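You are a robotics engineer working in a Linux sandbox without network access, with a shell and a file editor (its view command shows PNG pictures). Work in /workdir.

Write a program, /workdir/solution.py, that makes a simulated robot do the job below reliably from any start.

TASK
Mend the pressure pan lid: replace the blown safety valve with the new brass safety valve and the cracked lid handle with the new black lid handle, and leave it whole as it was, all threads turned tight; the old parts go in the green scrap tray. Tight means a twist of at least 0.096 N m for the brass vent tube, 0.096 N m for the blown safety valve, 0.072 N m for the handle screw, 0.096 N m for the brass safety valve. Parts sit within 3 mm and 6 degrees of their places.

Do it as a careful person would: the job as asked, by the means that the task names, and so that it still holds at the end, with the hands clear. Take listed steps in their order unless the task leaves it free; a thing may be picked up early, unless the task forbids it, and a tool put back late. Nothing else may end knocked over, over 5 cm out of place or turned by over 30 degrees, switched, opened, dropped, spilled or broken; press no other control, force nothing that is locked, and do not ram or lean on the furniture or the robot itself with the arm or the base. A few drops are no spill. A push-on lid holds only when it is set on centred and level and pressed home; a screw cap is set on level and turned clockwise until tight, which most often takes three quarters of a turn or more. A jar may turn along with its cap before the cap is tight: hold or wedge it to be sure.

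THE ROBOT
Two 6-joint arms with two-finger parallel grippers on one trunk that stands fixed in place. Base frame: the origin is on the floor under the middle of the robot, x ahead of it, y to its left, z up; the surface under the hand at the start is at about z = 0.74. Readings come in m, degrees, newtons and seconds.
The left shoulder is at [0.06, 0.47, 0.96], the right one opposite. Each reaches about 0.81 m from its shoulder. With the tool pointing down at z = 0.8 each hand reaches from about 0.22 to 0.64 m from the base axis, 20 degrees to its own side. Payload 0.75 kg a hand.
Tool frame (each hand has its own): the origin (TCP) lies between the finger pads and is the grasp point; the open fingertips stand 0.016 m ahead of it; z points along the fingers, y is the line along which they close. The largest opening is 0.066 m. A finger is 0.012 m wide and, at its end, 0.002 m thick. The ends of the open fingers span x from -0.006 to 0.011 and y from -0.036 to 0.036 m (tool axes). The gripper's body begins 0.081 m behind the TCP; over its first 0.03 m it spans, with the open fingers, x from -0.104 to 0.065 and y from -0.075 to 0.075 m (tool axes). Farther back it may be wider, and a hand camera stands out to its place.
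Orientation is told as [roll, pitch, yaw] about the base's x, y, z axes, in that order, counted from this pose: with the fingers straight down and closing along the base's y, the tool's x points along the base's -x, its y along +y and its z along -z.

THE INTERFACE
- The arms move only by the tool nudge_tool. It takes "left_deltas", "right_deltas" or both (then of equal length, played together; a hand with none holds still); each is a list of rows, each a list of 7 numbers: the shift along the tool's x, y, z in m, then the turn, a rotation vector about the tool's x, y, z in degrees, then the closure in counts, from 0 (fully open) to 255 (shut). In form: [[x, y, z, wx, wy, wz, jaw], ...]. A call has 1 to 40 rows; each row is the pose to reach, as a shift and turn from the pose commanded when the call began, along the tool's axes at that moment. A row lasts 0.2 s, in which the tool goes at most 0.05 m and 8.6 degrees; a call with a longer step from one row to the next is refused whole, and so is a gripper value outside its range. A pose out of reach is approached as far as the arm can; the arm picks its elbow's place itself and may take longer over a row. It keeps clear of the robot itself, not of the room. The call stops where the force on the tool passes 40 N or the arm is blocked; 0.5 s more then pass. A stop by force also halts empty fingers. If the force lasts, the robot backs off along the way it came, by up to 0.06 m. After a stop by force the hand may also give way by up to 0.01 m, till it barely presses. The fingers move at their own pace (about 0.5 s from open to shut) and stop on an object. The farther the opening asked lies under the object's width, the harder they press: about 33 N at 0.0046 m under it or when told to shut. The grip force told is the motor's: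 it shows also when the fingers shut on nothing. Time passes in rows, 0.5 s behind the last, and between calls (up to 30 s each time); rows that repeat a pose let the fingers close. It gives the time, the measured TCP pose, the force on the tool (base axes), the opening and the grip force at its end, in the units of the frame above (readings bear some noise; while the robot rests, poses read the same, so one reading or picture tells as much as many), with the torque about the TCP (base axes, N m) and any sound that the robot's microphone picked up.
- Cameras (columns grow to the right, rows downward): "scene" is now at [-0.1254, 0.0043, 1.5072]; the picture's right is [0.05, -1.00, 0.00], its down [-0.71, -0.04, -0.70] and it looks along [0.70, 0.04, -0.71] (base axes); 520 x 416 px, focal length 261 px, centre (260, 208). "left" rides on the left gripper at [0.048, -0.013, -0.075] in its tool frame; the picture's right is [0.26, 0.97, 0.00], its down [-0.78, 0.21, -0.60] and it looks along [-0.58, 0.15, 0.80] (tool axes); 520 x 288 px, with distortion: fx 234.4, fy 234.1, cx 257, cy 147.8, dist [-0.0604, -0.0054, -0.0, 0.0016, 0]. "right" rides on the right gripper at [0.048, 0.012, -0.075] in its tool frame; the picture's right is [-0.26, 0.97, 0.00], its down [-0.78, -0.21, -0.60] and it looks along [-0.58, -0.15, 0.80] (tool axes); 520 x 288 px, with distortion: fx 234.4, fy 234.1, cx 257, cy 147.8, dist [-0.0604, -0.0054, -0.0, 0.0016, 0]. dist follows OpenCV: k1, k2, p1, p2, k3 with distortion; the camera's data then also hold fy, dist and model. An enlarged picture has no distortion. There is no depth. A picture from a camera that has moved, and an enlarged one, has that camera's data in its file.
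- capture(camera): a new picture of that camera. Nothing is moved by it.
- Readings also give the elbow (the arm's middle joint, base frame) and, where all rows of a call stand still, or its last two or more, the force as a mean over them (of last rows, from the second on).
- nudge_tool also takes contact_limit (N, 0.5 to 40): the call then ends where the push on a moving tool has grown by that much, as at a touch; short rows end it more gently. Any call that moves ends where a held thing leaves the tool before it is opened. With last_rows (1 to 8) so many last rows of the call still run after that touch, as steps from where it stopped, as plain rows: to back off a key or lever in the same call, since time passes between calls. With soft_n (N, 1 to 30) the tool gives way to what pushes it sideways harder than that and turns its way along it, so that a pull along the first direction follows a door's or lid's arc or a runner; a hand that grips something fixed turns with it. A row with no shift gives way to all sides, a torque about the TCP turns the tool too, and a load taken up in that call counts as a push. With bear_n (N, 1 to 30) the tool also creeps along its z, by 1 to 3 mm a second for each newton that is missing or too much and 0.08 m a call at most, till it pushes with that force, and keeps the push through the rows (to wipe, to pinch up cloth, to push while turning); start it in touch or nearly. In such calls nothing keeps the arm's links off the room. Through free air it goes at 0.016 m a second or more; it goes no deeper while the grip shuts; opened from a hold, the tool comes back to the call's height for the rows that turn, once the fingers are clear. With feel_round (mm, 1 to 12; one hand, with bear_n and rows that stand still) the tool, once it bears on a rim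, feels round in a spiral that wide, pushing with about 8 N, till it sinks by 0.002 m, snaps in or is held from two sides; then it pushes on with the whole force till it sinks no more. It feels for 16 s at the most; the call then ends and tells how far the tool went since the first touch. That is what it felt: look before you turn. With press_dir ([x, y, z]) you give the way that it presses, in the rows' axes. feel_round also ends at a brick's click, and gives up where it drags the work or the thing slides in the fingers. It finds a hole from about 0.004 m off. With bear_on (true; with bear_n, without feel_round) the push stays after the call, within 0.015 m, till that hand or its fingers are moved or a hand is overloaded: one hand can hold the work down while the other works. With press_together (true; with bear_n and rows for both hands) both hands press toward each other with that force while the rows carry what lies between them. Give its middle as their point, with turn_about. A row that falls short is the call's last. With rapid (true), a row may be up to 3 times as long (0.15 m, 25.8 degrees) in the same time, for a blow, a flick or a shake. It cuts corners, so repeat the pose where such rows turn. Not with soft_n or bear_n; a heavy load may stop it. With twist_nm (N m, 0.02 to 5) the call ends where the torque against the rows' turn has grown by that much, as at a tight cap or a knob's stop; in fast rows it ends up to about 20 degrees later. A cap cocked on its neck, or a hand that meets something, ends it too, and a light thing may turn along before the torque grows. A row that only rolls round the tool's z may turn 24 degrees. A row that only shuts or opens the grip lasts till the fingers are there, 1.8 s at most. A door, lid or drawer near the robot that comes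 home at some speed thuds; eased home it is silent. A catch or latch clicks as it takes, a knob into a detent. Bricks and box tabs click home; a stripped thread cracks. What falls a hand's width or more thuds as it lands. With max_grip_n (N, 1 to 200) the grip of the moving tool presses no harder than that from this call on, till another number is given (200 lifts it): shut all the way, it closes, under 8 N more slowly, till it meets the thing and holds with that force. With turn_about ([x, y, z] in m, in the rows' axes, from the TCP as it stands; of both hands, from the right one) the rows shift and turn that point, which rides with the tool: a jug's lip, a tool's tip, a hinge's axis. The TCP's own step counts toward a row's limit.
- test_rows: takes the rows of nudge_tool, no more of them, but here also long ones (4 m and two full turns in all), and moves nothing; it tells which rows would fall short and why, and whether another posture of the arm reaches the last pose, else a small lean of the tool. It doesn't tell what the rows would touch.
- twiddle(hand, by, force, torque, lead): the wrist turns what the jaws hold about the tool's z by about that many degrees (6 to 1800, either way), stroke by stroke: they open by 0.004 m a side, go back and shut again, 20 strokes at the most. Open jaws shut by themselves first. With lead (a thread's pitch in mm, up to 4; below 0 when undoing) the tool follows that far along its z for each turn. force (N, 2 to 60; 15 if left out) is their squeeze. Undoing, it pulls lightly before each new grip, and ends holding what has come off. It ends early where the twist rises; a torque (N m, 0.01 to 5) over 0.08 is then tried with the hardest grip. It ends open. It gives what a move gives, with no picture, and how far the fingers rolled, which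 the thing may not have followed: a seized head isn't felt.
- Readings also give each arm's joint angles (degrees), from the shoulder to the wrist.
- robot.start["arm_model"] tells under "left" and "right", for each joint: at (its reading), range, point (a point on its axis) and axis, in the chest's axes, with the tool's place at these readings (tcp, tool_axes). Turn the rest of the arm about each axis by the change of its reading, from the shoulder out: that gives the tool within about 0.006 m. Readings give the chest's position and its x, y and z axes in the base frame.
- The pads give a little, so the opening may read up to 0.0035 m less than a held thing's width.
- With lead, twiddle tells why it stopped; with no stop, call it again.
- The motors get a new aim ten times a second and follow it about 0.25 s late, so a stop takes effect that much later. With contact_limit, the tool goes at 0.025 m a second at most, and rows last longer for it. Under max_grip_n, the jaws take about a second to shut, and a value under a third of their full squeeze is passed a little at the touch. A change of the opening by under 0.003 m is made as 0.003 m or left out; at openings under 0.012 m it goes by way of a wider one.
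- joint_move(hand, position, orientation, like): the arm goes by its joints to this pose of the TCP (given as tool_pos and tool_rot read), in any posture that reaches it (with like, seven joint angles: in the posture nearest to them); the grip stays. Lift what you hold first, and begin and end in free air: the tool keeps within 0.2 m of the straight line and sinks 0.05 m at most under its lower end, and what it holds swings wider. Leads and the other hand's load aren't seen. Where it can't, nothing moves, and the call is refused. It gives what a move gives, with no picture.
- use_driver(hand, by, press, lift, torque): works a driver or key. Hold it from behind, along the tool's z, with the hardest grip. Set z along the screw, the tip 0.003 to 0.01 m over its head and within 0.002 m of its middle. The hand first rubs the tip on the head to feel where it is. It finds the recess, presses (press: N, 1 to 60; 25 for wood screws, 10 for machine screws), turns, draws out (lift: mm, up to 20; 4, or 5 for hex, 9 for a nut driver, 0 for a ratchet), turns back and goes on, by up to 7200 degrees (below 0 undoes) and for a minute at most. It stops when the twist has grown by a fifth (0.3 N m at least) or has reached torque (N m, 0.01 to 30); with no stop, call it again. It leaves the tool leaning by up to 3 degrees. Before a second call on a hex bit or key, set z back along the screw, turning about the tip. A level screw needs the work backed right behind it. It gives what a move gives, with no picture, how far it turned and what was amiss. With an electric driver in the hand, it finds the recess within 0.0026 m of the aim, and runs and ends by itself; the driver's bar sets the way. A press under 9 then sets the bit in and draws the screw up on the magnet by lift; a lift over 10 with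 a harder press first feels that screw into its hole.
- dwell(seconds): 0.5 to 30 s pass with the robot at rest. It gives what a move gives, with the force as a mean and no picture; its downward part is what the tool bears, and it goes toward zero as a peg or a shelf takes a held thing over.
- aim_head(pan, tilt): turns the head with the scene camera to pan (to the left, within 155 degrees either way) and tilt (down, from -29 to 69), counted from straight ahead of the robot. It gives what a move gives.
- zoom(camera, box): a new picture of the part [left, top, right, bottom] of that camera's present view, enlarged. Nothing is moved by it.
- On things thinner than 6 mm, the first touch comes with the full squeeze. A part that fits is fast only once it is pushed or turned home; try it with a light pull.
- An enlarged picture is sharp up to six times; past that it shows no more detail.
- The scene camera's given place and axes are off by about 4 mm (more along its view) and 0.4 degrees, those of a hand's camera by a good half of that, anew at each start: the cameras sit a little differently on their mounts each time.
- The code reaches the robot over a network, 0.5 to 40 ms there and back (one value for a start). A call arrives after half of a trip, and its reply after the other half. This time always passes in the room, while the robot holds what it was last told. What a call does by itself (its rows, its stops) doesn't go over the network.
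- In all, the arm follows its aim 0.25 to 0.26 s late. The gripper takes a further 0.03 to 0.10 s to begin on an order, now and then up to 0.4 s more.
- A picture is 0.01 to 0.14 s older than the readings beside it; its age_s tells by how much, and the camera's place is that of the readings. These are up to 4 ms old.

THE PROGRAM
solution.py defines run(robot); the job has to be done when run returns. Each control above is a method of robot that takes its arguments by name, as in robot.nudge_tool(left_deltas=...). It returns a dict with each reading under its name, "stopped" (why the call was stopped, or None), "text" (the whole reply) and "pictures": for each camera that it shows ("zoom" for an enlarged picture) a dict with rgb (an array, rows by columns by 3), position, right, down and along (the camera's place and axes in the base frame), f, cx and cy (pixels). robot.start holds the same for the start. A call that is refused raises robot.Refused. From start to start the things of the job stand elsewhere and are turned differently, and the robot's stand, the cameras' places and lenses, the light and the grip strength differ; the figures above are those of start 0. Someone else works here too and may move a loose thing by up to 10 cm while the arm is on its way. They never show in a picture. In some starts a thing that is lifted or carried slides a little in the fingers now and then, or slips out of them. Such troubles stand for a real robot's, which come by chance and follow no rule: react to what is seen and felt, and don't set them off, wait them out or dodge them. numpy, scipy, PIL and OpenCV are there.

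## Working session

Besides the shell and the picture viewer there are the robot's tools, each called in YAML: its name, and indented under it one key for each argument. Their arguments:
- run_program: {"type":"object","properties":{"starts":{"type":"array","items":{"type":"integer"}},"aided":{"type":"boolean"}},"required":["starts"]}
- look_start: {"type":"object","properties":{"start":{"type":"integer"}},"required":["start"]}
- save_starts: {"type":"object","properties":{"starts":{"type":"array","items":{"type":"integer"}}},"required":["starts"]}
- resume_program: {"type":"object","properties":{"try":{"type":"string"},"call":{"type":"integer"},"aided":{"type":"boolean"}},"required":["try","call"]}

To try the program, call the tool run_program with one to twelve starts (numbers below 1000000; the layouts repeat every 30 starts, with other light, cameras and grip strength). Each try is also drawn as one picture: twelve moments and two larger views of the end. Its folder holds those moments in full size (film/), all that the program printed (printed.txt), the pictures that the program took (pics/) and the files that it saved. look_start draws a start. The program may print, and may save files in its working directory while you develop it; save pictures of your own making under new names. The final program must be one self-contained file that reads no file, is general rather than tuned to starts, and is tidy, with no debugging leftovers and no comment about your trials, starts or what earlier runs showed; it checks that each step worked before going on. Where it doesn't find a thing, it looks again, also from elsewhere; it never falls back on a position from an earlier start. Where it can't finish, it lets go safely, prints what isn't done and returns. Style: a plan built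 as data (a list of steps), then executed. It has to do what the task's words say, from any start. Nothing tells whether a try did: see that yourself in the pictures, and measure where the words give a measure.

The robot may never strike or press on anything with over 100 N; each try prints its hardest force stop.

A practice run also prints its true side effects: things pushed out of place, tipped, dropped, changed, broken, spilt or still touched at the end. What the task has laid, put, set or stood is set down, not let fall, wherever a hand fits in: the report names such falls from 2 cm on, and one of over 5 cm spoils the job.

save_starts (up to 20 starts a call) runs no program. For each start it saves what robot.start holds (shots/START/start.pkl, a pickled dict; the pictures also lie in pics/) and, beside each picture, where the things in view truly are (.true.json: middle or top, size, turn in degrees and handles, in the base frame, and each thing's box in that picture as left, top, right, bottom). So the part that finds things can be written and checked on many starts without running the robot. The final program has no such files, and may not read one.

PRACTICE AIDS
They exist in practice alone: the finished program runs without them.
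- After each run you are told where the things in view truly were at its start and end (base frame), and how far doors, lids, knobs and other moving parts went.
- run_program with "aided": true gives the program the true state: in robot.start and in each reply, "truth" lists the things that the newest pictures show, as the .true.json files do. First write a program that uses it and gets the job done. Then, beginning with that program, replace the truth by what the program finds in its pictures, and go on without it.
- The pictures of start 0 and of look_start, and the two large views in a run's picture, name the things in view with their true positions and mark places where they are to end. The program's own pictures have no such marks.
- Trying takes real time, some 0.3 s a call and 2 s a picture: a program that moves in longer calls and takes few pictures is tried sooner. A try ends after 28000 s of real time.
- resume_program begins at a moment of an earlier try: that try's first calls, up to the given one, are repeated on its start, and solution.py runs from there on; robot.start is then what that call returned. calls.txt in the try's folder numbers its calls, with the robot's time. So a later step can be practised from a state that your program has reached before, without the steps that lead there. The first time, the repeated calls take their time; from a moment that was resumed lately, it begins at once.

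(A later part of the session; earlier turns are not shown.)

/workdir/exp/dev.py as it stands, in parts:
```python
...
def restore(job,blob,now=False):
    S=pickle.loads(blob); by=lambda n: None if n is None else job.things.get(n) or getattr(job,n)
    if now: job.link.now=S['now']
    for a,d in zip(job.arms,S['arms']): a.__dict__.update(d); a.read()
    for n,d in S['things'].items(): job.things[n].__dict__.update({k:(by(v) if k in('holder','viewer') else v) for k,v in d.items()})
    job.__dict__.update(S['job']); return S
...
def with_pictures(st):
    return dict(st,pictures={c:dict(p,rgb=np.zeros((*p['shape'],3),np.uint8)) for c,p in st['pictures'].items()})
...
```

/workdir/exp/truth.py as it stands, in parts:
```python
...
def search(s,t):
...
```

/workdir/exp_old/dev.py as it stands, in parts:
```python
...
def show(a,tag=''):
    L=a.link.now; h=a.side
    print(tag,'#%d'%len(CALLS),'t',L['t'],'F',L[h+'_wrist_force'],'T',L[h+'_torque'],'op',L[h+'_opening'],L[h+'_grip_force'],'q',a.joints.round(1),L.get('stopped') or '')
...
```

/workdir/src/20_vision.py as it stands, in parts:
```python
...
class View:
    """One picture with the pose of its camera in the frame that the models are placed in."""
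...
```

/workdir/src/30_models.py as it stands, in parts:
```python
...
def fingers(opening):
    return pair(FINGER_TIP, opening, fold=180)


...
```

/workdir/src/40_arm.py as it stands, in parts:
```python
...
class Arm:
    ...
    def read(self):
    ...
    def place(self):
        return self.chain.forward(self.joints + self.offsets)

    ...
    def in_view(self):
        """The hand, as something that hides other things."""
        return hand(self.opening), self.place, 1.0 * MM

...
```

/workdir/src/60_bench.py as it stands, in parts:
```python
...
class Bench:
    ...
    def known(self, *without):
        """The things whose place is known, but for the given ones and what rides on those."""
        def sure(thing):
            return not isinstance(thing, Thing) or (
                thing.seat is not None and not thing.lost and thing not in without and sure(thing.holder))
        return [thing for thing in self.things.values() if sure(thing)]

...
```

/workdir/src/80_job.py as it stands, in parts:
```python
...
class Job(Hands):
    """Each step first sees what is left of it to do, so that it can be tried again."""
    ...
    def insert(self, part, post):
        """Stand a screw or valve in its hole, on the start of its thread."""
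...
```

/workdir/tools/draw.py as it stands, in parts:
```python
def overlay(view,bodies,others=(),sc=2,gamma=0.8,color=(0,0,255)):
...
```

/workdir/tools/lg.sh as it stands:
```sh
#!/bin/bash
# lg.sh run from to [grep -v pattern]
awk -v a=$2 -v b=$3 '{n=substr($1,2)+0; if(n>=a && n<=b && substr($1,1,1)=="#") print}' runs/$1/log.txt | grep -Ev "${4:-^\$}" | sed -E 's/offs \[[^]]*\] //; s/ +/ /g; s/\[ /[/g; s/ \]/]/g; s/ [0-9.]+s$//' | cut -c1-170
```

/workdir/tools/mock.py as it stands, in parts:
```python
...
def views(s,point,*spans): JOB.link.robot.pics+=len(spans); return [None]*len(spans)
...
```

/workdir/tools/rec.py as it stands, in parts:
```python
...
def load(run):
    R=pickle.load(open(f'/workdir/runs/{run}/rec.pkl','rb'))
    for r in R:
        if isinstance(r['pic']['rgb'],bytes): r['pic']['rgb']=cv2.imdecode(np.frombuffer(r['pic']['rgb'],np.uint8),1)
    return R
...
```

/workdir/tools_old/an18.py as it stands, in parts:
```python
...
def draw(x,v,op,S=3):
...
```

```bash
cd /workdir && tools/lg.sh 024_start5 43 262 'line_up|settle|plumb|grip' 
```

```text
#43 sight l lid 0.68 n1122 w0 [2.5 -11.3 0.2 -0.2 0.2 -3.2] at 421 219 y-88.3 TRUE 421 212 760 y-87 t0
#43 STEP 2 undo the outer screw t 36.8 real 50
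#45 travel l 2 to [424.6 109.1 827.] miss [1. -0.9 0.6 -0.1 0.1 0.1]
#47 sight l lid 0.81 n920 w0 [-0. 0.6 0.5 0.1 -0.1 -0.] at 421 219 y-88.2 TRUE 421 212 760 y-87 t0
#47 refit l outer screw 0.79 n185 w0 moved [-0.1 0. 0.1 -0. 0.2 -0.] on lid [109.9 0. 52.1] y0 t0 TRUE 425 114 785 y-87 t0
#50 sight l lid 0.84 n707 w0 [-0. -0.1 -0.1 0. 0. -0.] at 421 219 y-88.2 TRUE 421 212 760 y-87 t0
#50 refit l outer screw 0.82 n168 w0 moved [-0.1 0. 0.1 0.1 0. 0.] on lid [109.8 0. 52.2] y0 t0 TRUE 425 114 785 y-87 t0
#56 sink 2 left 1.1 xyz [424.7 109.2 794.9] F [-4.4 3.7 0.8]
#58 sink 2 left 1.9 xyz [425.1 109. 794.8] F [-2.2 1.8 4.8]
#59 bear 4 xyz [424.5 109.3 794.9] F [-4.2 3.4 1.1]
#60 roll 21.0 {} q -76.8 T 0.015 op 13.2
#62 bear 6 xyz [423.3 107.8 795.2] F [0.8 -0.9 5.]
#63 roll -42.0 {} q -35.8 T -0.065 op 7.5
#64 bear 4 xyz [424.8 107.9 794.9] F [0.4 -0.3 1.1]
#67 sight l lid 0.68 n998 w0 [0.3 0.4 -0. -0. 0. 0.1] at 421 219 y-88.1 TRUE 421 212 760 y-87 t0
#68 roll 21.3 {} q -56.9 T -0.055 op 13.4
#68 wrench False along 0.1 wound -42
#70 sight l lid 0.84 n683 w0 [0.2 -0.1 0.1 0. 0. 0.] at 421 219 y-88.1 TRUE 421 212 760 y-87 t0
#70 refit l outer screw 0.80 n167 w0 moved [-0.1 0. 0. -0.1 -0.5 0.] on lid [109.9 0. 52.3] y42 t0 TRUE 426 113 785 y-47 t0
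#71 bear 4 xyz [425.3 108.2 794.8] F [-1.6 1.1 0.4]
#72 roll 21.0 {} q -77.0 T 0.070 op 13.6
#74 bear 6 xyz [424.1 107.2 795.3] F [2.3 -2.1 3.5]
#75 roll -42.0 {} q -35.8 T -0.113 op 7.5
#76 bear 4 xyz [425.7 107.4 795.3] F [-0.2 -0.6 0.7]
#79 sight l lid 0.68 n993 w0 [0.3 1. -0. -0. 0. -0.1] at 422 219 y-88.2 TRUE 422 211 760 y-87 t0
#80 roll 21.5 {} q -57.0 T 0.021 op 13.4
#80 wrench False along -0.1 wound -85
#82 sight l lid 0.84 n682 w0 [0. -0.2 0.2 0. -0. -0.] at 422 219 y-88.2 TRUE 422 211 760 y-87 t0
#82 refit l outer screw 0.84 n170 w0 moved [-0.1 0. 0. 0. -0.4 -0.] on lid [109.9 0. 52.5] y85 t0 TRUE 426 113 785 y-6 t0
#83 bear 4 xyz [425.2 108. 794.8] F [3. -3.3 0.9]
#86 strokes 14 21 -21.0 xyz [425.7 108.6 795.7] F [0.5 -0.8 0.6]
#88 sight l lid 0.84 n662 w0 [-0.7 0.1 0. 0. 0. 0.2] at 422 219 y-88.0 TRUE 421 212 760 y-87 t0
#88 refit l outer screw 0.87 n201 w0 moved [-0.2 0. 0.1 0.2 -0.5 0.] on lid [109.8 0. 53.9] y-46 t0 TRUE 426 114 786 y-132 t0
#96 sink 2 left 2.2 xyz [426.2 106.2 796.2] F [-2.9 2.5 2.3]
#98 sink 2 left 2.1 xyz [424.2 104.8 795.1] F [-0.5 0.6 3.]
#99 bear 4 xyz [424. 104.8 795.] F [1.2 -0.8 0.9]
#102 strokes 14 21 -21.0 xyz [424.2 105.4 795.9] F [-2.2 1.7 0.6]
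#104 sight l lid 0.85 n687 w0 [2.8 -1.3 -0.2 0. 0. -1.1] at 423 217 y-89.0 TRUE 422 209 760 y-88 t0
#104 refit l outer screw 0.87 n193 w0 moved [-0.3 0. 0.1 0.1 -0.7 -0.] on lid [109.7 0. 55.2] y-178 t0 TRUE 425 111 788 y45 t0
#113 sink 2 left 0.9 xyz [425.3 106.6 794.8] F [-0.9 -0.2 4.6]
#115 sink 2 left 1.8 xyz [425.5 106.4 794.7] F [-3.6 3.3 8.4]
#116 bear 4 xyz [425.5 106.4 794.7] F [-1. 1.1 4.7]
#119 strokes 14 21 -21.0 xyz [425.3 106.8 795.2] F [-1.6 1.9 2.6]
#121 sight l lid 0.85 n665 w0 [-0.3 1.1 0. -0. 0. 0.4] at 423 217 y-88.7 TRUE 422 210 760 y-88 t0
#121 refit l outer screw 0.86 n200 w0 moved [-0.3 0. -0.1 0.2 -0.9 0.] on lid [109.6 0. 56.5] y49 t0 TRUE 426 111 789 y-144 t0
#122 bear 4 xyz [425.2 106.9 794.9] F [-0.8 0.8 2.]
#125 strokes 13 21 -21.0 xyz [424.7 107. 795.4] F [-0.9 0.7 0.5]
#127 sight l lid 0.87 n661 w0 [-0. -0.4 0.2 0. -0. 0.3] at 422 217 y-88.4 TRUE 422 210 760 y-87 t0
#127 refit l outer screw 0.81 n200 w0 moved [-0.2 -0. 0.5 0.6 -1.1 -0.] on lid [109.7 -0.1 57.3] y-124 t1 TRUE 426 112 790 y-28 t0
#128 bear 4 xyz [425.7 108.1 794.7] F [2.3 -1.6 1.6]
#129 roll 0.0 {} q -56.0 T 0.010 op 12.8
#134 bear 0 xyz [425. 108.4 795.] F [-0.1 -0.1 -0.3]
#136 is_free False
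#136 >>> Setback in 'undo the outer screw': the outer screw is not free yet
#137 bear 0 xyz [426. 109.3 812.2] F [5. -4.4 -0.7]
#139 STEP 2 undo the outer screw t 245.8 real 505
#142 travel l 3 to [425.1 106.9 832.6] miss [0.6 0.6 -1.2 0.2 -0.2 -0.2]
#144 sight l lid 0.82 n748 w0 [-0.1 0.4 -0.2 0. -0. 0.4] at 422 217 y-88.0 TRUE 422 210 760 y-87 t0
#144 refit l outer screw 0.85 n221 w0 moved [-0.3 -0. -0.1 0.2 0.4 0.] on lid [109.4 -0.1 57.2] y-124 t1 TRUE 426 112 790 y-28 t0
#150 sight l lid 0.88 n728 w0 [-0. -0.1 -0. 0. 0. -0.2] at 422 217 y-88.1 TRUE 422 210 760 y-87 t0
#150 refit l outer screw 0.85 n207 w0 moved [-0.2 -0. 0.3 0. -0.1 0.] on lid [109.2 -0.1 57.5] y-124 t1 TRUE 426 112 790 y-28 t0
#156 sink 2 left 1.0 xyz [426.5 106.4 794.8] F [-6.7 5.5 3.8]
#158 sink 2 left 1.8 xyz [426.8 106.2 794.6] F [-3.9 3.3 7.4]
#159 bear 4 xyz [427.7 105.6 794.7] F [-2.2 2.3 2.6]
#161 strokes 8 21 -21 xyz [426.6 105.4 795.3] F [0.1 -1.5 1.8]
#163 sight l lid 0.85 n694 w0 [1. 3.2 0.1 0. -0. 0.7] at 423 216 y-87.4 TRUE 423 209 760 y-86 t0
#163 refit l outer screw 0.85 n178 w0 moved [-0.2 0. 0.6 0.3 -1. -0.] on lid [109.7 -0. 57.4] y-148 t1 TRUE 429 111 790 y-11 t0
#169 sink 2 left 0.5 xyz [428.6 106.3 794.4] F [-5.7 4.1 3.3]
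#171 sink 2 left 1.4 xyz [428.6 106.2 794.4] F [-1.8 1.7 5.8]
#172 bear 4 xyz [428.6 106.2 794.4] F [-1.3 1. 3.]
#173 roll 0.0 {} q -55.3 T -0.001 op 13.0
#178 bear 0 xyz [427.8 106.5 796.5] F [-1. 0.2 -0.4]
#180 is_free True
#180 STEP 3 undo the inner screw t 303.1 real 613
#183 travel l 3 to [427.3 130.1 827.1] miss [0.1 -1.8 -0.1 -0.5 0. -0.1]
#185 sight l lid 0.77 n847 w0 [-0.2 -0.9 -0.3 -0. 0.1 0.2] at 422 216 y-87.2 TRUE 423 209 760 y-86 t0
#185 refit l inner screw 0.87 n177 w0 moved [-0.1 0. 0.4 0.1 -0.8 -0.] on lid [85.8 0. 52.4] y0 t0 TRUE 428 135 785 y-86 t0
#189 sight l lid 0.77 n784 w0 [-0. 0.2 0.2 -0. 0. 0.1] at 422 216 y-87.1 TRUE 423 209 760 y-86 t0
#189 refit l inner screw 0.88 n179 w0 moved [-0.1 -0. 0.2 0.2 -0.4 0.] on lid [85.7 -0. 52.6] y0 t1 TRUE 428 135 785 y-86 t0
#197 sink 1 left 0.3 xyz [427.2 130.2 792.5] F [-4.4 4. 3.4]
#199 sink 2 left 1.2 xyz [427.2 130.2 792.4] F [1.4 -0.6 7.9]
#200 bear 4 xyz [426.8 130.6 792.5] F [-0.9 0.8 3.1]
#201 roll 19.0 {} q -63.9 T 0.033 op 13.0
#203 bear 6 xyz [426.8 130.7 792.5] F [-1.8 1.8 3.3]
#204 roll -38.0 {} q -26.6 T -0.065 op 7.7
#205 bear 4 xyz [426.8 130.7 792.5] F [1.6 -1.8 3.8]
#208 sight l lid 0.60 n797 w0 [-0.7 0.5 0.1 0. -0. 0.1] at 423 217 y-87.0 TRUE 423 210 760 y-86 t0
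#209 roll 18.7 {} q -45.1 T 0.008 op 12.8
#209 wrench False along 0.1 wound -37
#211 sight l lid 0.73 n650 w0 [0.4 0.3 -0.1 -0. 0. 0.1] at 423 216 y-86.9 TRUE 423 210 760 y-86 t0
#211 refit l inner screw 0.86 n190 w0 moved [-0.2 -0.1 -0.2 0.4 -1. -0.] on lid [85.8 -0.1 52.5] y37 t1 TRUE 428 135 785 y-49 t0
#219 sink 2 left 1.2 xyz [427.9 129.8 793.5] F [-2. 2.4 2.9]
#221 sink 2 left 1.3 xyz [428. 130. 792.6] F [-3.2 2.9 4.9]
#222 bear 4 xyz [428.3 130.2 792.6] F [1.1 -0.9 3.7]
#223 roll 19.0 {} q -63.9 T -0.039 op 12.8
#225 bear 6 xyz [428.2 130.9 792.6] F [-0.3 -0.1 2.7]
#226 roll -38.0 {} q -27.0 T 0.000 op 7.7
#227 bear 4 xyz [428.1 130.9 792.6] F [1.9 -1.7 2.2]
#230 sight l lid 0.50 n796 w0 [-0.1 1.4 -0. -0.1 0. -0.] at 424 216 y-86.9 TRUE 424 209 760 y-86 t0
#231 roll 18.0 {} q -44.6 T 0.037 op 12.8
#231 wrench False along 0.0 wound -74
#233 sight l lid 0.60 n648 w0 [0.4 0.5 0.1 -0. 0. 1.] at 423 216 y-86.0 TRUE 424 209 760 y-86 t0
#233 refit l inner screw 0.83 n185 w0 moved [-0.1 -0.9 -0.4 1.4 -1.1 -0.] on lid [85.8 -1. 52.2] y74 t1 TRUE 430 135 785 y-12 t0
#241 sink 1 left 0.3 xyz [429.6 129.4 792.8] F [-6.2 4.6 1.2]
#243 sink 2 left 1.2 xyz [429.8 129.3 792.7] F [-0.8 0.3 6.5]
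#244 bear 4 xyz [429.8 129.3 792.7] F [4.3 -4.9 4.9]
#247 strokes 14 19 -19.0 xyz [429.6 129.9 792.8] F [-0.6 -0.9 -0.2]
#249 sight l lid 0.46 n692 w0 [0.3 1.4 -0.2 -0. 0. 0.5] at 424 216 y-85.4 TRUE 425 209 760 y-85 t0
#249 refit l inner screw 0.87 n221 w0 moved [-0.2 -0.8 -0.1 1.2 -1.2 -0.] on lid [85.7 -0.9 53.2] y-113 t1 TRUE 431 135 786 y138 t0
#258 sink 2 left 0.4 xyz [431.8 127.8 792.8] F [-0.9 1.5 2.4]
#259 STOPPED stopped in row 3 (left hand): the force on the tool passed its limit at 40 N (the readings are from after the stop); the commanded pose is now the measured o
#259 >>> Setback in 'undo the inner screw': the left arm stopped: stopped in row 3 (left hand): the force on the tool passed its limit at 40 N (the readings are from afte
#260 bear 0 xyz [431.6 127.7 792.8] F [1.6 -1.4 -1.4]
#262 STEP 3 undo the inner screw t 417.4 real 975
```

```bash
cd /workdir && cat tools/draw.py tools/mont.py && cat > tools/rp.py <<'E'
"""Offline replay. from rp import *; R=Run('024_start5'); R.show(n)"""
import glob,sys,pickle,time,os
os.makedirs('/tmp/rp',exist_ok=True); _cwd=os.getcwd(); os.chdir('/tmp/rp')
for f in sorted(glob.glob('/workdir/src/*.py'))+['/workdir/exp/dev.py','/workdir/tools/draw.py']: exec(compile(open(f).read(),f,'exec'))
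os.chdir(_cwd)
print=builtins.print
QUIET=[False]
def P(*a):
    if not QUIET[0]: builtins.print(*a)
class FakeRobot:
    class Refused(Exception): pass
    def __init__(s,start): s.start=start
class Run:
    def __init__(s,name):
        s.D=pickle.load(open(f'/workdir/runs/{name}/calls.pkl','rb')); s.pics=pickle.load(open(f'/workdir/runs/{name}/pics.pkl','rb'))
        s.job=Job(FakeRobot(with_pictures(s.D['begin']))); s.looks=s.D['looks']
    def call(s,n): return s.D['calls'][n-1-s.D['base']]
    def picture(s,n):
        p=s.pics[n]; return dict(p,rgb=cv2.imdecode(np.frombuffer(p['rgb'],np.uint8),1))
    def look(s,n,f=None,k=0): return [l for l in s.looks if l['n']==n and f in(None,l['f'])][k]
    def at(s,l,after=False):
        restore(s.job,l['after' if after and 'after' in l else 'state'],True); arm=getattr(s.job,l['arm'])
        return arm,[View(s.picture(i),arm.place@arm.mount) for i,_ in l['views']]
    def drawn(s,n,sc=1.5,raw=False,which=None):
        l=[l for l in s.looks if l['n']==n][-1]; arm,views=s.at(l,True); out=[]
        for v in (views if which is None else [views[which]]):
            bodies=[(t.kind.model,t.place) for t in s.job.known()]
            out.append(cv2.resize(v.rgb,None,fx=sc,fy=sc,interpolation=cv2.INTER_CUBIC) if raw else overlay(v,bodies+[(fingers(arm.opening),arm.place)],[arm.in_view()],sc))
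        return out
def save(name,ims,cols=2):
    h=max(i.shape[0] for i in ims); w=max(i.shape[1] for i in ims); rows=-(-len(ims)//cols); out=np.zeros((rows*h,cols*w,3),np.uint8)
    for k,i in enumerate(ims): out[k//cols*h:k//cols*h+i.shape[0],k%cols*w:k%cols*w+i.shape[1]]=i
    cv2.imwrite(f'/workdir/view/{name}.png',out[...,::-1])
E
cat > /tmp/a.py <<'E'
import sys; sys.path.insert(0,'/workdir/tools')
from rp import *
R=Run('024_start5')
save('a',R.drawn(211,1.3)+R.drawn(249,1.3)+R.drawn(249,1.3,True))
for n in range(256,261):
    c=R.call(n); r=c['reply']; print(n,np.round(np.array(c['args']['left_deltas'])[-1]*[1e3,1e3,1e3,1,1,1,1],2),len(c['args']['left_deltas']),r['left_tool_pos'],r['left_wrist_force'],r['left_opening'])
E
python3 /tmp/a.py
```

```text
def overlay(view,bodies,others=(),sc=2,gamma=0.8,color=(0,0,255)):
    im=(255*(view.rgb[...,::-1]/255.)**gamma).astype(np.uint8)
    im=cv2.resize(im,None,fx=sc,fy=sc,interpolation=cv2.INTER_CUBIC)
    cols=[color,(255,0,255),(0,200,255),(255,128,0)]
    for k,(model,place) in enumerate(bodies):
        o=Outline(view,model,place,others,spacing=2.5,most=3000)
        if len(o.points)==0: continue
        for u,v in view.project(carry(place,o.points))*sc:
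            im[int(v):int(v)+1,int(u):int(u)+1]=cols[k%4]
            if sc>=1.5: im[int(v):int(v)+2,int(u):int(u)+1]=cols[k%4]
    return im
import sys, cv2, numpy as np, os
def mont(files,out,cols=2,scale=1.0,label=True):
    ims=[]
    for f in files:
        im=cv2.imread(f) if isinstance(f,str) else f
        if scale!=1: im=cv2.resize(im,None,fx=scale,fy=scale,interpolation=cv2.INTER_CUBIC if scale>1 else cv2.INTER_AREA)
        if label and isinstance(f,str):
            t='/'.join(f.split('/')[-3::2]) if f.count('/')>=2 else f
            cv2.putText(im,t,(3,12),0,0.4,(0,0,0),3);cv2.putText(im,t,(3,12),0,0.4,(0,255,255),1)
        ims.append(im)
    h=max(i.shape[0] for i in ims); w=max(i.shape[1] for i in ims)
    rows=(len(ims)+cols-1)//cols
    M=np.zeros((rows*h,cols*w,3),np.uint8)
    for k,i in enumerate(ims):
        M[k//cols*h:k//cols*h+i.shape[0],k%cols*w:k%cols*w+i.shape[1]]=i
    cv2.imwrite(out,M)
if __name__=='__main__':
    mont(sys.argv[4:],sys.argv[1],int(sys.argv[2]),float(sys.argv[3]))
256 [  0.2   0.    1.7  -0.2  -0.    0.1 204.6] 3 [0.4314, 0.1313, 0.8109] [-0.3, 1.3, 0.2] 0.0128
257 [  1.9  -2.5   8.7   0.8   0.7  -0.  204.6] 4 [0.4324, 0.1305, 0.8088] [-0.3, 0.1, 2.7] 0.0128
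258 [ -1.3   1.4   0.   -0.5  -0.5  -0.  204.6] 3 [0.4328, 0.1296, 0.8079] [-0.9, 1.5, 2.4] 0.0128
259 [ -0.9   0.3   1.   -0.1  -0.2   0.1 204.6] 3 [0.4327, 0.1294, 0.8078] [1.5, -0.5, 1.1] 0.013
260 [ -0.7   1.3  -3.3  -0.3  -0.3  -0.1 204.6] 3 [0.4326, 0.1296, 0.8079] [3.2, -3.4, -0.7] 0.0128
```

```bash
cd /workdir && sed -i 's/cv2.resize(v.rgb,None/cv2.resize(v.rgb[...,::-1],None/; s/out\[...,::-1\])/out)/' tools/rp.py && python3 /tmp/a.py >/dev/null
```

```text
(no output)
```

View /workdir/view/a.png

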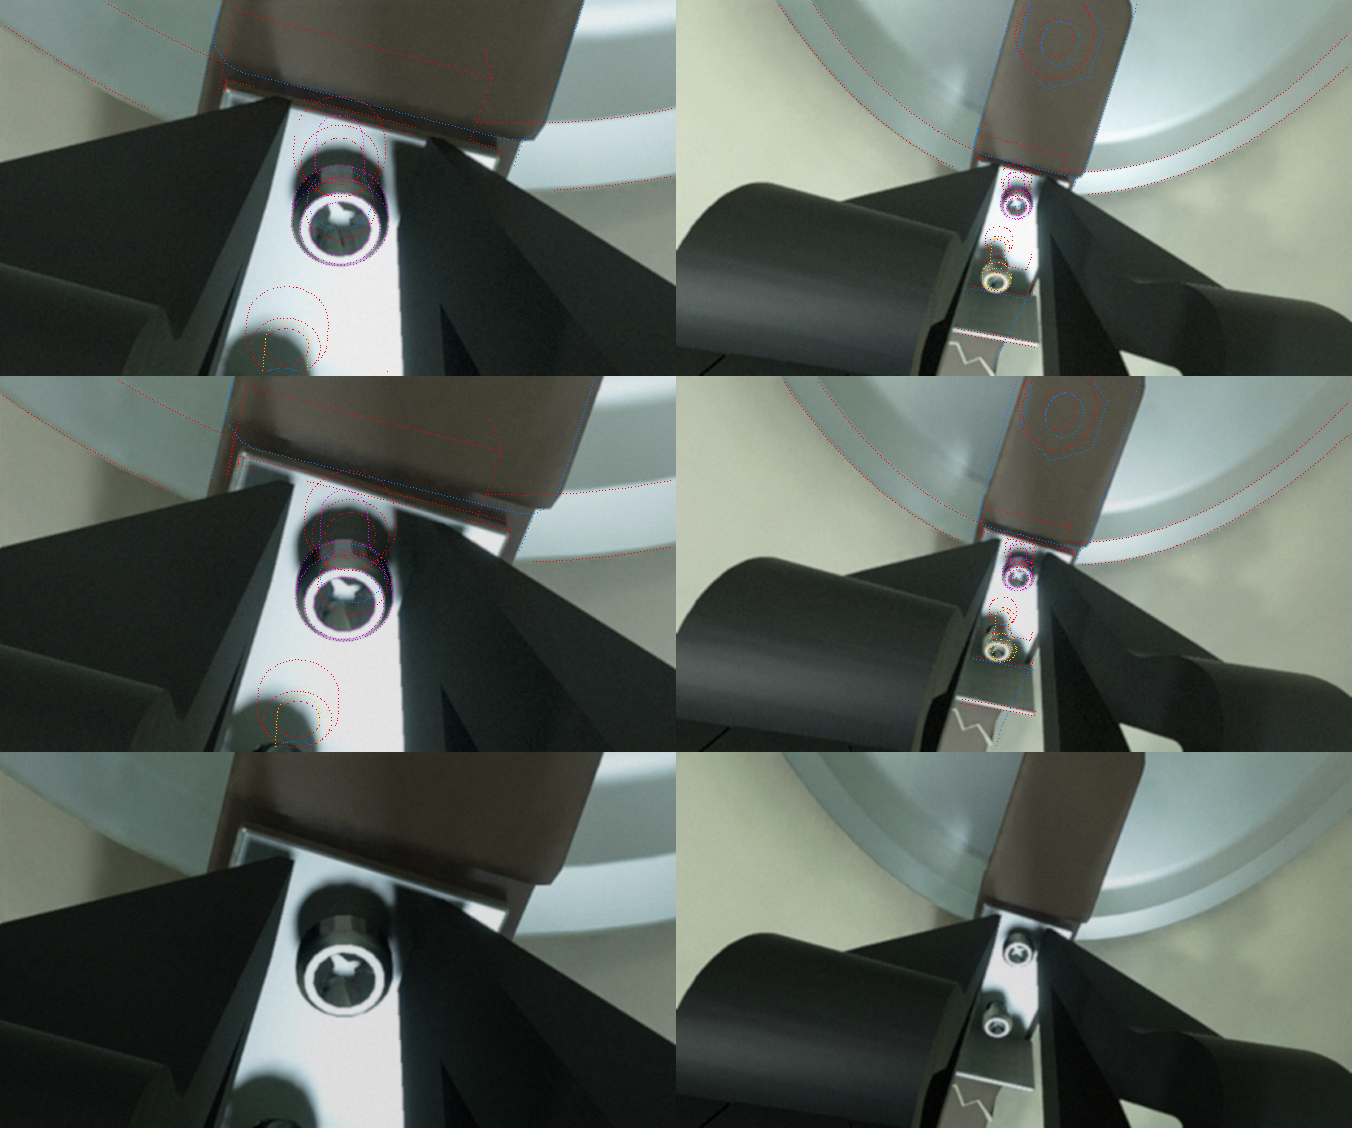

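```bash
cd /workdir && cat > /tmp/a.py <<'E'
import sys; sys.path.insert(0,'/workdir/tools')
from rp import *
for name,a,b in (('024_start1',383,390),('024_start2',278,284),('024_start11',323,327)):
  R=Run(name); print(name)
  for n in range(a,b):
    c=R.call(n); r=c['reply']
    if c['control']=='nudge_tool': print(n,np.round(np.array(c['args']['left_deltas'])[-1]*[1e3,1e3,1e3,1,1,1,1],2),len(c['args']['left_deltas']),r['left_tool_pos'],r['left_wrist_force'],r['left_torque'],r['left_opening'],r['t'],r['stopped'] and r['stopped'][:20])
E
python3 /tmp/a.py; grep -n -B1 -A3 "^ *259\|^259" runs/024_start5/calls.txt | cut -c1-300; tools/lg.sh 024_start1 365 386 'line_up|settle|grip'
```

```text
024_start1
383 [ -0.1  -1.1   1.2   0.2  -0.    0.2 204.6] 3 [0.3967, 0.0816, 0.8126] [4.5, -4.2, 0.0] [0.16, 0.09, -0.07] 0.0127 653.6 None
384 [ -0.3  -0.1  -1.1   0.2  -0.    0.2 204.6] 3 [0.3957, 0.0812, 0.8125] [5.5, -6.1, -0.4] [0.15, 0.08, -0.05] 0.0127 654.7 None
385 [  0.6   0.3  -0.5  -0.    0.2  -0.2 204.6] 3 [0.3959, 0.0819, 0.8125] [2.1, -0.8, -1.3] [-0.16, -0.08, 0.0] 0.0127 656.0 None
386 [  1.7  -2.1   8.5   0.8   0.1  -0.1 204.6] 3 [0.3949, 0.0811, 0.8124] [1.4, -3.0, 1.2] [0.1, 0.05, -0.04] 0.0127 657.5 stopped in row 3 (le
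387 [ -1.3   1.3  -3.4  -0.4  -0.1   0.1 204.6] 3 [0.3945, 0.0809, 0.8131] [-0.9, 1.2, 0.2] [-0.05, -0.16, 0.0] 0.0127 658.5 stopped in row 3 (le
388 [  0.    0.    0.    0.    0.    0.  204.6] 2 [0.3945, 0.0808, 0.8132] [-1.8, 1.5, 0.2] [-0.08, -0.14, 0.02] 0.0127 659.4 None
389 [ -4.4   2.7 -32.8  -2.   -0.6   0.5 204.6] 9 [0.3941, 0.0805, 0.8346] [2.7, -3.2, -5.2] [-0.12, -0.16, 0.06] 0.0127 661.8 None
024_start2
278 [  0.1  -0.3   1.    0.1   0.   -0.  204.6] 3 [0.3791, 0.0704, 0.8097] [-2.1, 1.1, 5.3] [0.06, -0.06, -0.05] 0.0129 424.8 None
279 [  0.2  -0.4   1.5   0.2   0.1  -0.  204.6] 3 [0.3791, 0.0704, 0.8097] [-0.1, 1.1, 8.1] [0.2, 0.1, -0.05] 0.0129 425.9 None
280 [ -0.4   0.6  -5.1  -0.5  -0.1   0.  204.6] 3 [0.379, 0.0705, 0.8098] [3.2, -4.0, 1.2] [-0.09, -0.19, -0.03] 0.0129 427.1 None
281 [ -0.   0.   0.  -0.   0. -19. 255.] 33 [0.3783, 0.0708, 0.8102] [-0.8, 2.1, 0.4] [0.2, 0.01, -0.04] 0.0078 428.3 stopped in row 3 (le
282 [  0.2   0.5  -2.5  -0.3   0.   -0.  204.6] 3 [0.3791, 0.0702, 0.8103] [4.3, -4.5, -0.9] [0.11, 0.16, 0.04] 0.0129 429.4 None
283 [  0.    0.    0.    0.    0.    0.  204.6] 2 [0.3791, 0.0703, 0.8103] [4.0, -5.1, -0.5] [0.09, 0.17, 0.04] 0.0129 430.4 None
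024_start11
323 [ -0.6   0.5  -4.7  -0.5  -0.2   0.  204.6] 3 [0.4316, 0.097, 0.811] [-1.6, 2.1, 5.7] [-0.06, -0.15, 0.01] 0.0128 513.9 None
324 [  0.   0.  -0.  -0.   0. -19. 255.] 33 [0.4331, 0.0992, 0.8109] [0.8, 0.1, 5.8] [-0.09, 0.01, -0.01] 0.0079 524.3 None
325 [ -0.  -0.   0.   0.  -0.  19. 255.] 33 [0.4321, 0.0967, 0.8133] [0.1, -1.0, 0.2] [0.01, -0.16, -0.01] 0.0077 530.7 stopped in row 21 (l
326 [ -0.7   0.6  -2.3  -0.2  -0.1   0.1 204.6] 3 [0.4322, 0.0968, 0.8128] [6.5, -7.5, -1.5] [0.14, 0.08, -0.02] 0.0128 531.8 None
258-258 411.8 s nudge_tool
259:259 413.0 s nudge_tool
260-260 414.1 s nudge_tool
261-261 415.1 s nudge_tool
262-262 417.4 s nudge_tool
#370 sink 2 left 1.5 xyz [403.9 82.4 793.6] F [0.9 -0.2 5.5]
#372 sink 2 left 2.4 xyz [403.9 82.4 793.6] F [1.2 -0.8 8.6]
#373 bear 4 xyz [403.8 82.7 793.7] F [1.8 -2.5 3.9]
#376 strokes 14 19 -19.0 xyz [399.9 81.2 793.6] F [0.1 -3.1 3.5]
#378 sight l lid 0.61 n814 w0 [-2.7 -2.3 0.2 0. -0. -0.2] at 452 157 y-124.6 TRUE 438 143 760 y-124 t0
#378 refit l inner screw 0.88 n227 w0 moved [-0.1 0.1 0.3 -0.2 0.6 0.] on lid [86. 0.1 57.1] y44 t0 TRUE 397 81 790 y180 t0
#379 plumb off -1.0 F [5.8 -5.8 -4.7]
#386 STOPPED stopped in row 3 (left hand): the force on the tool passed its limit at 40 N (the readings are from after the stop); the commanded pose is now the measured o
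#386 >>> Setback in 'undo the inner screw': the left arm stopped: stopped in row 3 (left hand): the force on the tool passed its limit at 40 N (the readings are from afte
```

```bash
cd /workdir && tools/lg.sh 024_start1 186 257 'line_up|settle|grip|bear|sink|travel'; echo; tools/lg.sh 024_start1 436 535 'line_up|settle|bear'
```

```text
#197 roll 0.0 {} q -90.3 T -0.031 op 13.0
#199 plumb off -2.9 F [3.1 -3.4 -5.4]
#201 plumb off 2.0 F [1.2 -0.2 7.1]
#204 plumb off -2.0 F [2.5 -2.6 -4.3]
#204 is_free False
#204 >>> Setback in 'undo the outer screw': the outer screw is not free yet
#207 plumb off -0.9 F [7.7 -8.1 -2.4]
#207 STEP 2 undo the outer screw t 339.7 real 761
#212 sight l lid 0.85 n804 w0 [0.4 0.7 -0.3 -0. -0. 0.9] at 452 150 y-127.9 TRUE 439 137 760 y-128 t0
#212 refit l outer screw 0.81 n218 w0 moved [-0.1 -0.1 0.3 -0. 0.7 0.] on lid [109.6 0.1 57.6] y-124 t0 TRUE 379 59 790 y-102 t0
#216 sight l lid 0.88 n686 w0 [-0. 0.6 0.2 0. -0. -0.2] at 453 150 y-128.0 TRUE 439 137 760 y-128 t0
#216 refit l outer screw 0.84 n202 w0 moved [-0.1 0. 0.1 -0. 0.2 -0.] on lid [109.6 0.1 57.7] y-124 t0 TRUE 379 59 790 y-102 t0
#219 plumb off 7.4 F [-4.7 6.9 10.3]
#227 strokes 8 21 -21 xyz [389.4 57.4 804.5] F [-0.9 -0.4 -0.5]
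#232 sight l lid 0.87 n1024 w0 [2. 7.6 -0. 0. -0. 2.7] at 453 147 y-125.4 TRUE 440 133 760 y-125 t0
#232 refit l outer screw 0.79 n213 w0 moved [-0.1 0. 0.3 -0.1 0.3 0.] on lid [109.9 0. 57.1] y-148 t0 TRUE 384 52 790 y-131 t0
#235 sight l lid 0.88 n674 w0 [0.1 0.1 -0. 0. 0. -0.1] at 453 146 y-125.5 TRUE 440 133 760 y-125 t0
#235 refit l outer screw 0.89 n201 w0 moved [-0.2 -0. 0.4 -0.1 -0.2 -0.] on lid [109.7 0. 57.5] y-148 t0 TRUE 384 52 790 y-131 t0
#239 plumb off 0.4 F [-3.8 4.1 2.9]
#250 roll 0.0 {} q -86.6 T -0.059 op 12.7
#252 plumb off -4.8 F [4.7 -4.5 -7.9]
#254 plumb off -0.1 F [-2.8 3.6 3.6]
#257 plumb off -3.4 F [2.2 -2.5 -4.6]
#257 is_free True
#257 STEP 3 undo the inner screw t 409.9 real 929

#436 plumb off -1.5 F [5. -4.7 -4.1]
#436 is_free True
#436 STEP 4 stand the inner screw in the rack t 726.5 real 2091
#436 TAKE left inner screw cost 0.4 lean 1 open 23 tip [-2. 0. -2.] q [47. 40. 78. 7. 61. 92.]
#440 travel l 4 to [403.9 87.7 832.1] miss [-0.4 -0.2 -3.5 0.1 -0. 0.2]
#442 sight l lid 0.56 n1275 w0 [-2.4 -0.1 0.4 0. -0. 0.8] at 451 160 y-123.1 TRUE 438 143 760 y-123 t0
#442 refit l inner screw 0.78 n226 w0 moved [0.8 0.7 0.1 -0.7 -0. 0.] on lid [86.7 -0.3 57.1] y-11 t0 TRUE 397 80 790 y-54 t0
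#446 sight l lid 0.55 n1041 w0 [0.8 0.3 0.9 0.1 -0. -0.5] at 451 159 y-123.2 TRUE 438 143 760 y-123 t0
#446 refit l inner screw 0.85 n226 w0 moved [0. 0. -0. -0.3 -0.3 -0.1] on lid [86.7 -0.3 57.1] y-11 t0 TRUE 397 80 790 y-54 t0
#450 plumb off 1.5 F [0.4 -0.3 3.2]
#457 sink 2 left 0.2 xyz [404.7 86.9 795.9] F [-1.2 0.9 1.7]
#458 grip l 0.0 7.9 33.0
#459 plumb off -3.1 F [4. -3.6 -4.2]
#460 refit l inner screw 0.84 n133 w0 moved [-0.4 0. 0.3 0. -0.9 0.] on left [0.5 0.1 14.] y0 t0 TRUE 397 80 808 y-48 t1
#460 PUT left inner screw repair tray [-70.4 0. 22.] -150 cost 0.1 lean 1 open 23 q [12. 23. 119. 9. 38. 47.]
#463 travel l 3 to [391.6 410.2 810.6] miss [0.6 -0.4 1.5 0.4 -0.1 0.2]
#465 sight l repair tray 0.84 n454 w0 [2.3 -2.6 -3.2 0. 0.2 -0.2] at 483 390 y6.5 TRUE 479 379 760 y-83 t0
#466 refit l inner screw 0.89 n134 w0 moved [-0. 0.1 -0. 0.1 0.1 -0.] on left [0.5 0.2 14.] y0 t0 TRUE 385 403 804 y-57 t0
#467 travel l 1 to [413.6 381.7 797.3] miss [1.5 -2.6 1.2 -0.2 -0.3 -0.2]
#472 sight l repair tray 0.82 n387 w0 [0.6 -0.6 -0.1 0.1 0. -0.1] at 483 389 y6.4 TRUE 479 379 760 y-83 t0
#472 refit l inner screw 0.87 n203 w0 moved [-0.2 0.1 0.4 -0. 0. -0.] on left [0.3 0.2 14.3] y0 t0 TRUE 409 372 771 y-57 t0
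#479 sink 2 left 4.6 xyz [416.9 381.4 759.9] F [-2.9 1.1 18.3]
#480 plumb off 1.1 F [3.8 -0.7 -6.6]
#484 sight l repair tray 0.83 n375 w0 [0.1 -0. 0. 0. 0. 0.] at 484 389 y6.4 TRUE 479 379 760 y-83 t0
#484 refit l inner screw 0.89 n211 w0 moved [0.1 0.1 -0. -1.3 2.1 -0.1] on left [0.2 0.3 14.3] y0 t2 TRUE 409 371 771 y-57 t3
#487 sight l repair tray 0.82 n411 w0 [0.2 -0.3 -0. 0. 0. -0.] at 484 389 y6.4 TRUE 479 379 760 y-83 t0
#487 refit l inner screw 0.90 n197 w0 moved [-0.1 0. 0.1 -0.1 0.1 0.] on left [0.2 0.3 14.4] y0 t0 TRUE 409 371 772 y-57 t1
#494 sink 2 left -1.9 xyz [412. 382.7 753.4] F [0.7 -1.5 2.4]
#495 plumb off 0.4 F [-2. 1. 6.4]
#497 sink 2 left 1.3 xyz [412.6 382.9 745.7] F [-4.3 0.9 10.9]
#499 grip l 0.0234 24.0 0.1
#500 plumb off 1.2 F [1.1 -0.4 -5.5]
#502 sight l repair tray 0.84 n411 w0 [-0.5 1.2 0.2 0. 0. -0.1] at 483 390 y6.4 TRUE 478 380 760 y-84 t0
#502 refit l inner screw 0.81 n224 w0 moved [-0.6 1.4 0.2 -0.9 0.3 0.1] on repair tray [-70.6 1.3 22.2] y-150 t1 TRUE 408 373 755 y-57 t0
#502 STEP 5 stand the outer screw in the rack t 806.9 real 2183
#504 travel l 2 to [391.4 67.4 854.1] miss [3.2 -2.1 3.8 -0.8 -0.1 0.4]
#506 sight l lid 0.67 n1231 w0 [-1.9 1.8 2.4 0.3 -0.1 -1.4] at 454 158 y-124.7 TRUE 438 143 760 y-123 t0
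#506 refit l outer screw 0.86 n228 w0 moved [0.2 0.1 0.3 -0.2 -0.1 0.] on lid [109.9 0.1 57.7] y-148 t0 TRUE 385 60 790 y-131 t0
#506 TAKE left outer screw cost 1.1 lean 0 open 23 tip [4.3 -2.5 -2.] q [49. 43. 72. 7. 65. 106.]
#508 travel l 2 to [394.6 71.9 833.5] miss [-0.1 0.8 -0.1 0. 0.1 0.2]
#510 sight l lid 0.58 n971 w0 [-1.5 -1.8 0.5 -0.2 0.1 0.9] at 454 159 y-124.4 TRUE 438 143 760 y-123 t0
#510 refit l outer screw 0.77 n226 w0 moved [0.4 0.1 0. -0.3 -0.1 0.] on lid [110.3 0.2 57.8] y-148 t0 TRUE 385 60 790 y-131 t0
#514 sight l lid 0.64 n764 w0 [0.2 -0. 0.8 0. -0.1 -0.7] at 454 158 y-124.9 TRUE 438 143 760 y-123 t0
#514 refit l outer screw 0.86 n212 w0 moved [0.2 0.2 -0.1 0. -0.4 -0.] on lid [110.5 0.5 57.7] y-148 t0 TRUE 385 60 790 y-131 t0
#520 plumb off 0.2 F [-4.7 4.6 1.7]
#527 sink 2 left 0.2 xyz [393.7 72.6 797.1] F [-2.5 3.2 2.4]
#528 grip l 0.0 7.7 33.1
#529 plumb off -8.7 F [8. -8.3 -8.6]
#530 refit l outer screw 0.78 n139 w0 moved [0.2 0.2 -0.2 0.6 1.4 0.] on left [5.5 0.2 14.] y149 t1 TRUE 382 63 803 y-132 t4
#530 PUT left outer screw repair tray [-30.3 0. 22.] 60 cost 0.2 lean 2 open 23 q [11. 28. 108. 4. 42. 50.]
#533 travel l 3 to [457.6 389.7 810.7] miss [-1.1 -0.1 1.2 -0.1 0.2 0.5]
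#535 sight l repair tray 0.17 n660 w1 [-0. 0. 0. 0. 0. 0.] at 483 390 y6.4 TRUE 495 479 760 y-73 t0
#535 Traceback (most recent call last):
#535 >>> halted; real 2245
```

```bash
cd /workdir && tools/lg.sh 024_start7 270 299 'line_up|settle|bear'; echo;  tools/lg.sh 024_start11 340 367 'line_up|settle|bear'; cat > /tmp/a.py <<'E'
import sys; sys.path.insert(0,'/workdir/tools')
from rp import *
R=Run('024_start7'); Q=Run('024_start11')
save('a',R.drawn(287,1.2)+Q.drawn(355,1.2))
E
python3 /tmp/a.py
```

```text
#272 strokes 14 19 -19.0 xyz [326.6 32.3 793.1] F [-0.2 -0.9 2.5]
#274 sight l lid 0.67 n741 w0 [1.4 -1.6 -0.3 0. 0. -0.1] at 376 103 y-125.9 TRUE 368 97 760 y-127 t0
#274 refit l inner screw 0.84 n222 w0 moved [-0.6 1.2 0.4 -1.1 -1. 0.] on lid [85.3 1.3 54.6] y-112 t1 TRUE 323 37 786 y90 t0
#275 plumb off -1.1 F [2.7 -3.8 -4.1]
#279 sink 2 left 1.8 xyz [325.5 31.5 793.1] F [0.6 0.1 4.3]
#281 sink 2 left 2.6 xyz [323.8 29.1 792.9] F [-3. 6.2 5.2]
#285 strokes 14 19 -19.0 xyz [322.8 28.2 793.8] F [-0.9 -0.1 0.8]
#287 sight l lid 0.39 n822 w0 [-7.8 3.1 -0.1 0. 0. -1.3] at 384 105 y-127.2 TRUE 377 99 760 y-123 t0
#287 refit l inner screw 0.25 n238 w0 moved [0. 0. 0. 0. 0. 0.] on lid [86. 0. 55.8] y59 t0 TRUE 336 37 787 y-57 t0
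#287 >>> Setback in 'undo the inner screw': the inner screw is not where it was
#289 grip l None 13.1 0.1
#290 plumb off -2.3 F [3. -4.3 -4.5]
#290 search inner screw {'name': 'handle screw', 'centre': [0.336, 0.037, 0.787], 'size': [0.009, 0.009, 0.022], 'yaw': -57.0, 'tilt': 0, 'foot_top_z': [0.776, 0.798]}
#292 travel l 2 to [336. 37. 862.] miss [1.2 -0.7 3.9 -0.2 -0.1 0.5]
#296 travel l 1 to [336. 37. 862.] miss [1.5 -1. -0.2 -0.3 -0.1 -0.]
#299 found [0.71, 0.69, 0.28, 0.34, 0.23, 0.39] [340.5 32.3 788.5] 0.5054909255509568
#299 STEP 3 undo the inner screw t 492.5 real 1315
#299 STEP 4 stand the inner screw in the rack t 492.5 real 1315

#340 plumb off 4.0 F [-4.4 3.7 6.5]
#347 sink 2 left 6.0 xyz [434.9 104.3 799.2] F [-4.8 5. 8.]
#349 sink 2 left 7.0 xyz [435.1 104.3 799.1] F [-4.6 3. 10.8]
#353 strokes 14 19 -19.0 xyz [433.3 105.2 797.2] F [0.6 -1.2 0.]
#355 sight l lid 0.60 n727 w1 [1.4 -14.5 -0.3 0. 0. -4.2] at 455 187 y-114.4 TRUE 455 171 760 y-115 t0
#355 refit l inner screw 0.00 n0 w0 moved [0. -0. -0. 0. 0. 0.] on lid [86. 0. 55.6] y-127 t0 TRUE 423 104 788 y-180 t0
#355 >>> Setback in 'undo the inner screw': the inner screw is not where it was
#357 grip l None 13.0 0.0
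#358 plumb off -6.5 F [1.4 -1.6 -6.]
#358 search inner screw {'name': 'handle screw', 'centre': [0.422, 0.105, 0.788], 'size': [0.009, 0.009, 0.022], 'yaw': -180.0, 'tilt': 0, 'foot_top_z': [0.777, 0.799]}
#360 travel l 2 to [422. 105. 863.] miss [0.9 -2. 3. -0.6 -0.7 0.3]
#364 travel l 1 to [422. 105. 863.] miss [1.9 -0.5 1. -0.2 -0.2 -0.1]
#367 found [0.65, 0.27, 0.66, 0.67, 0.29, 0.68] [420.4 110.8 789.5] 1.3045893408848295
#367 STEP 3 undo the inner screw t 602.2 real 1492
#367 STEP 4 stand the inner screw in the rack t 602.2 real 1492
```

View /workdir/view/a.png

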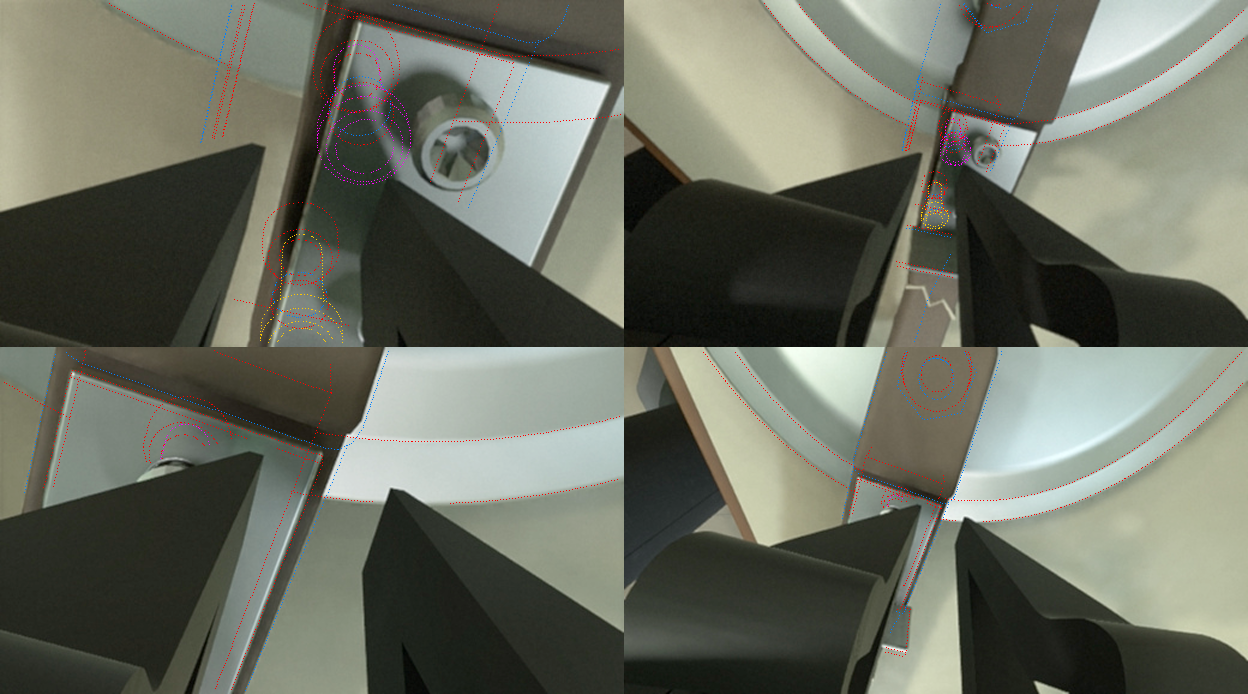

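```bash
cd /workdir && cat > /tmp/b.py <<'E'
import re
for s in (0,1,2,5,7,11):
    print('==',s); lid=None; last={}; tot={}; pend=0; out=''
    for line in open(f'/workdir/runs/024_start{s}/log.txt'):
        m=re.search(r'sight l lid.*TRUE \S+ \S+ \S+ y(-?\d+)',line)
        if m: lid=int(m[1])
        m=re.search(r'strokes (\d+) \S+ (-?[\d.]+)',line)
        if m: pend+=int(m[1])*2*abs(float(m[2]))
        if 'wrench' in line: pend+=40
        m=re.search(r'refit l (\w+) screw .* on lid \[ *(\S+) +(\S+) +([\d.]+) *\].*TRUE \S+ \S+ (\S+) y(-?\d+)',line)
        if m:
            k=m[1]; y=int(m[6])-lid
            if k in last and pend:
                d=(y-last[k]-pend*0.85+180)%360-180+pend*0.85; tot[k]=tot.get(k,0)+d; out+=' %d(%d%%,z%s)'%(tot[k],100*d/pend,m[4])
            last[k]=y; pend=0; cur=k
        m=re.search(r'plumb off (\S+) F \[.* (\S+)\]',line)
        if m: pl=(locals().get('pl') or [])+[m[1]+'/'+m[2]]
        if 'is_free' in line and line[0]=='#': print(cur,out,line.split()[-1],pl[-3]); out=''
        if 'STEP 4' in line: break
E
python3 /tmp/b.py
```

```text
== 0
outer  13(32%,z52.5) 48(87%,z52.5) 611(95%,z53.7) 1151(91%,z55.) 1683(90%,z56.4) 2184(91%,z57.6) True -0.9/-4.7
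inner  37(92%,z52.4) 75(95%,z52.8) 568(92%,z53.2) 1074(95%,z54.5) 1563(91%,z55.7) 2071(95%,z56.6) 2253(95%,z57.) True -1.6/-4.6
== 1
outer  41(102%,z52.5) 82(102%,z52.7) 616(90%,z54.) 1145(89%,z55.2) 1687(92%,z56.5) 2188(91%,z57.3) False -2.9/-5.4
outer  2516(97%,z57.1) True -4.8/-7.9
inner  37(92%,z52.3) 73(90%,z52.3) 583(95%,z53.9) 1101(97%,z55.4) 1600(93%,z56.1) 2103(94%,z57.1) 2224(39%,z57.) True 3.5/-5.2
== 2
outer  11(27%,z52.5) 48(92%,z52.6) 633(99%,z54.) 1191(94%,z55.3) 1719(89%,z56.5) 2207(89%,z57.2) True -3.3/-5.6
inner  37(92%,z52.5) 75(95%,z52.7) 585(95%,z54.4) 1094(95%,z54.9) 1576(90%,z56.) 2079(94%,z56.4) 2246(87%,z56.8) False -3.4/-6.1
== 5
outer  40(100%,z52.3) 81(102%,z52.5) 675(101%,z53.9) 1213(91%,z55.2) 1744(90%,z56.5) 2219(86%,z57.3) False -3.4/-5.6
outer  2595(111%,z57.4) True -2.6/-4.4
inner  37(92%,z52.5) 74(92%,z52.2) 583(95%,z53.2) 1100(97%,z54.6) 1601(94%,z54.5) 2108(95%,z56.) 2312(89%,z56.4) True -1.7/-4.4
== 7
outer  40(100%,z52.7) 81(102%,z52.9) 643(95%,z54.1) 1169(89%,z55.3) 1688(88%,z56.4) 2177(89%,z57.2) True -2.1/-2.9
== 11
outer  38(95%,z52.6) 82(110%,z52.7) 621(91%,z53.9) 1145(89%,z55.1) 1657(87%,z56.4) 2141(88%,z57.5) True -0.3/-3.7
```

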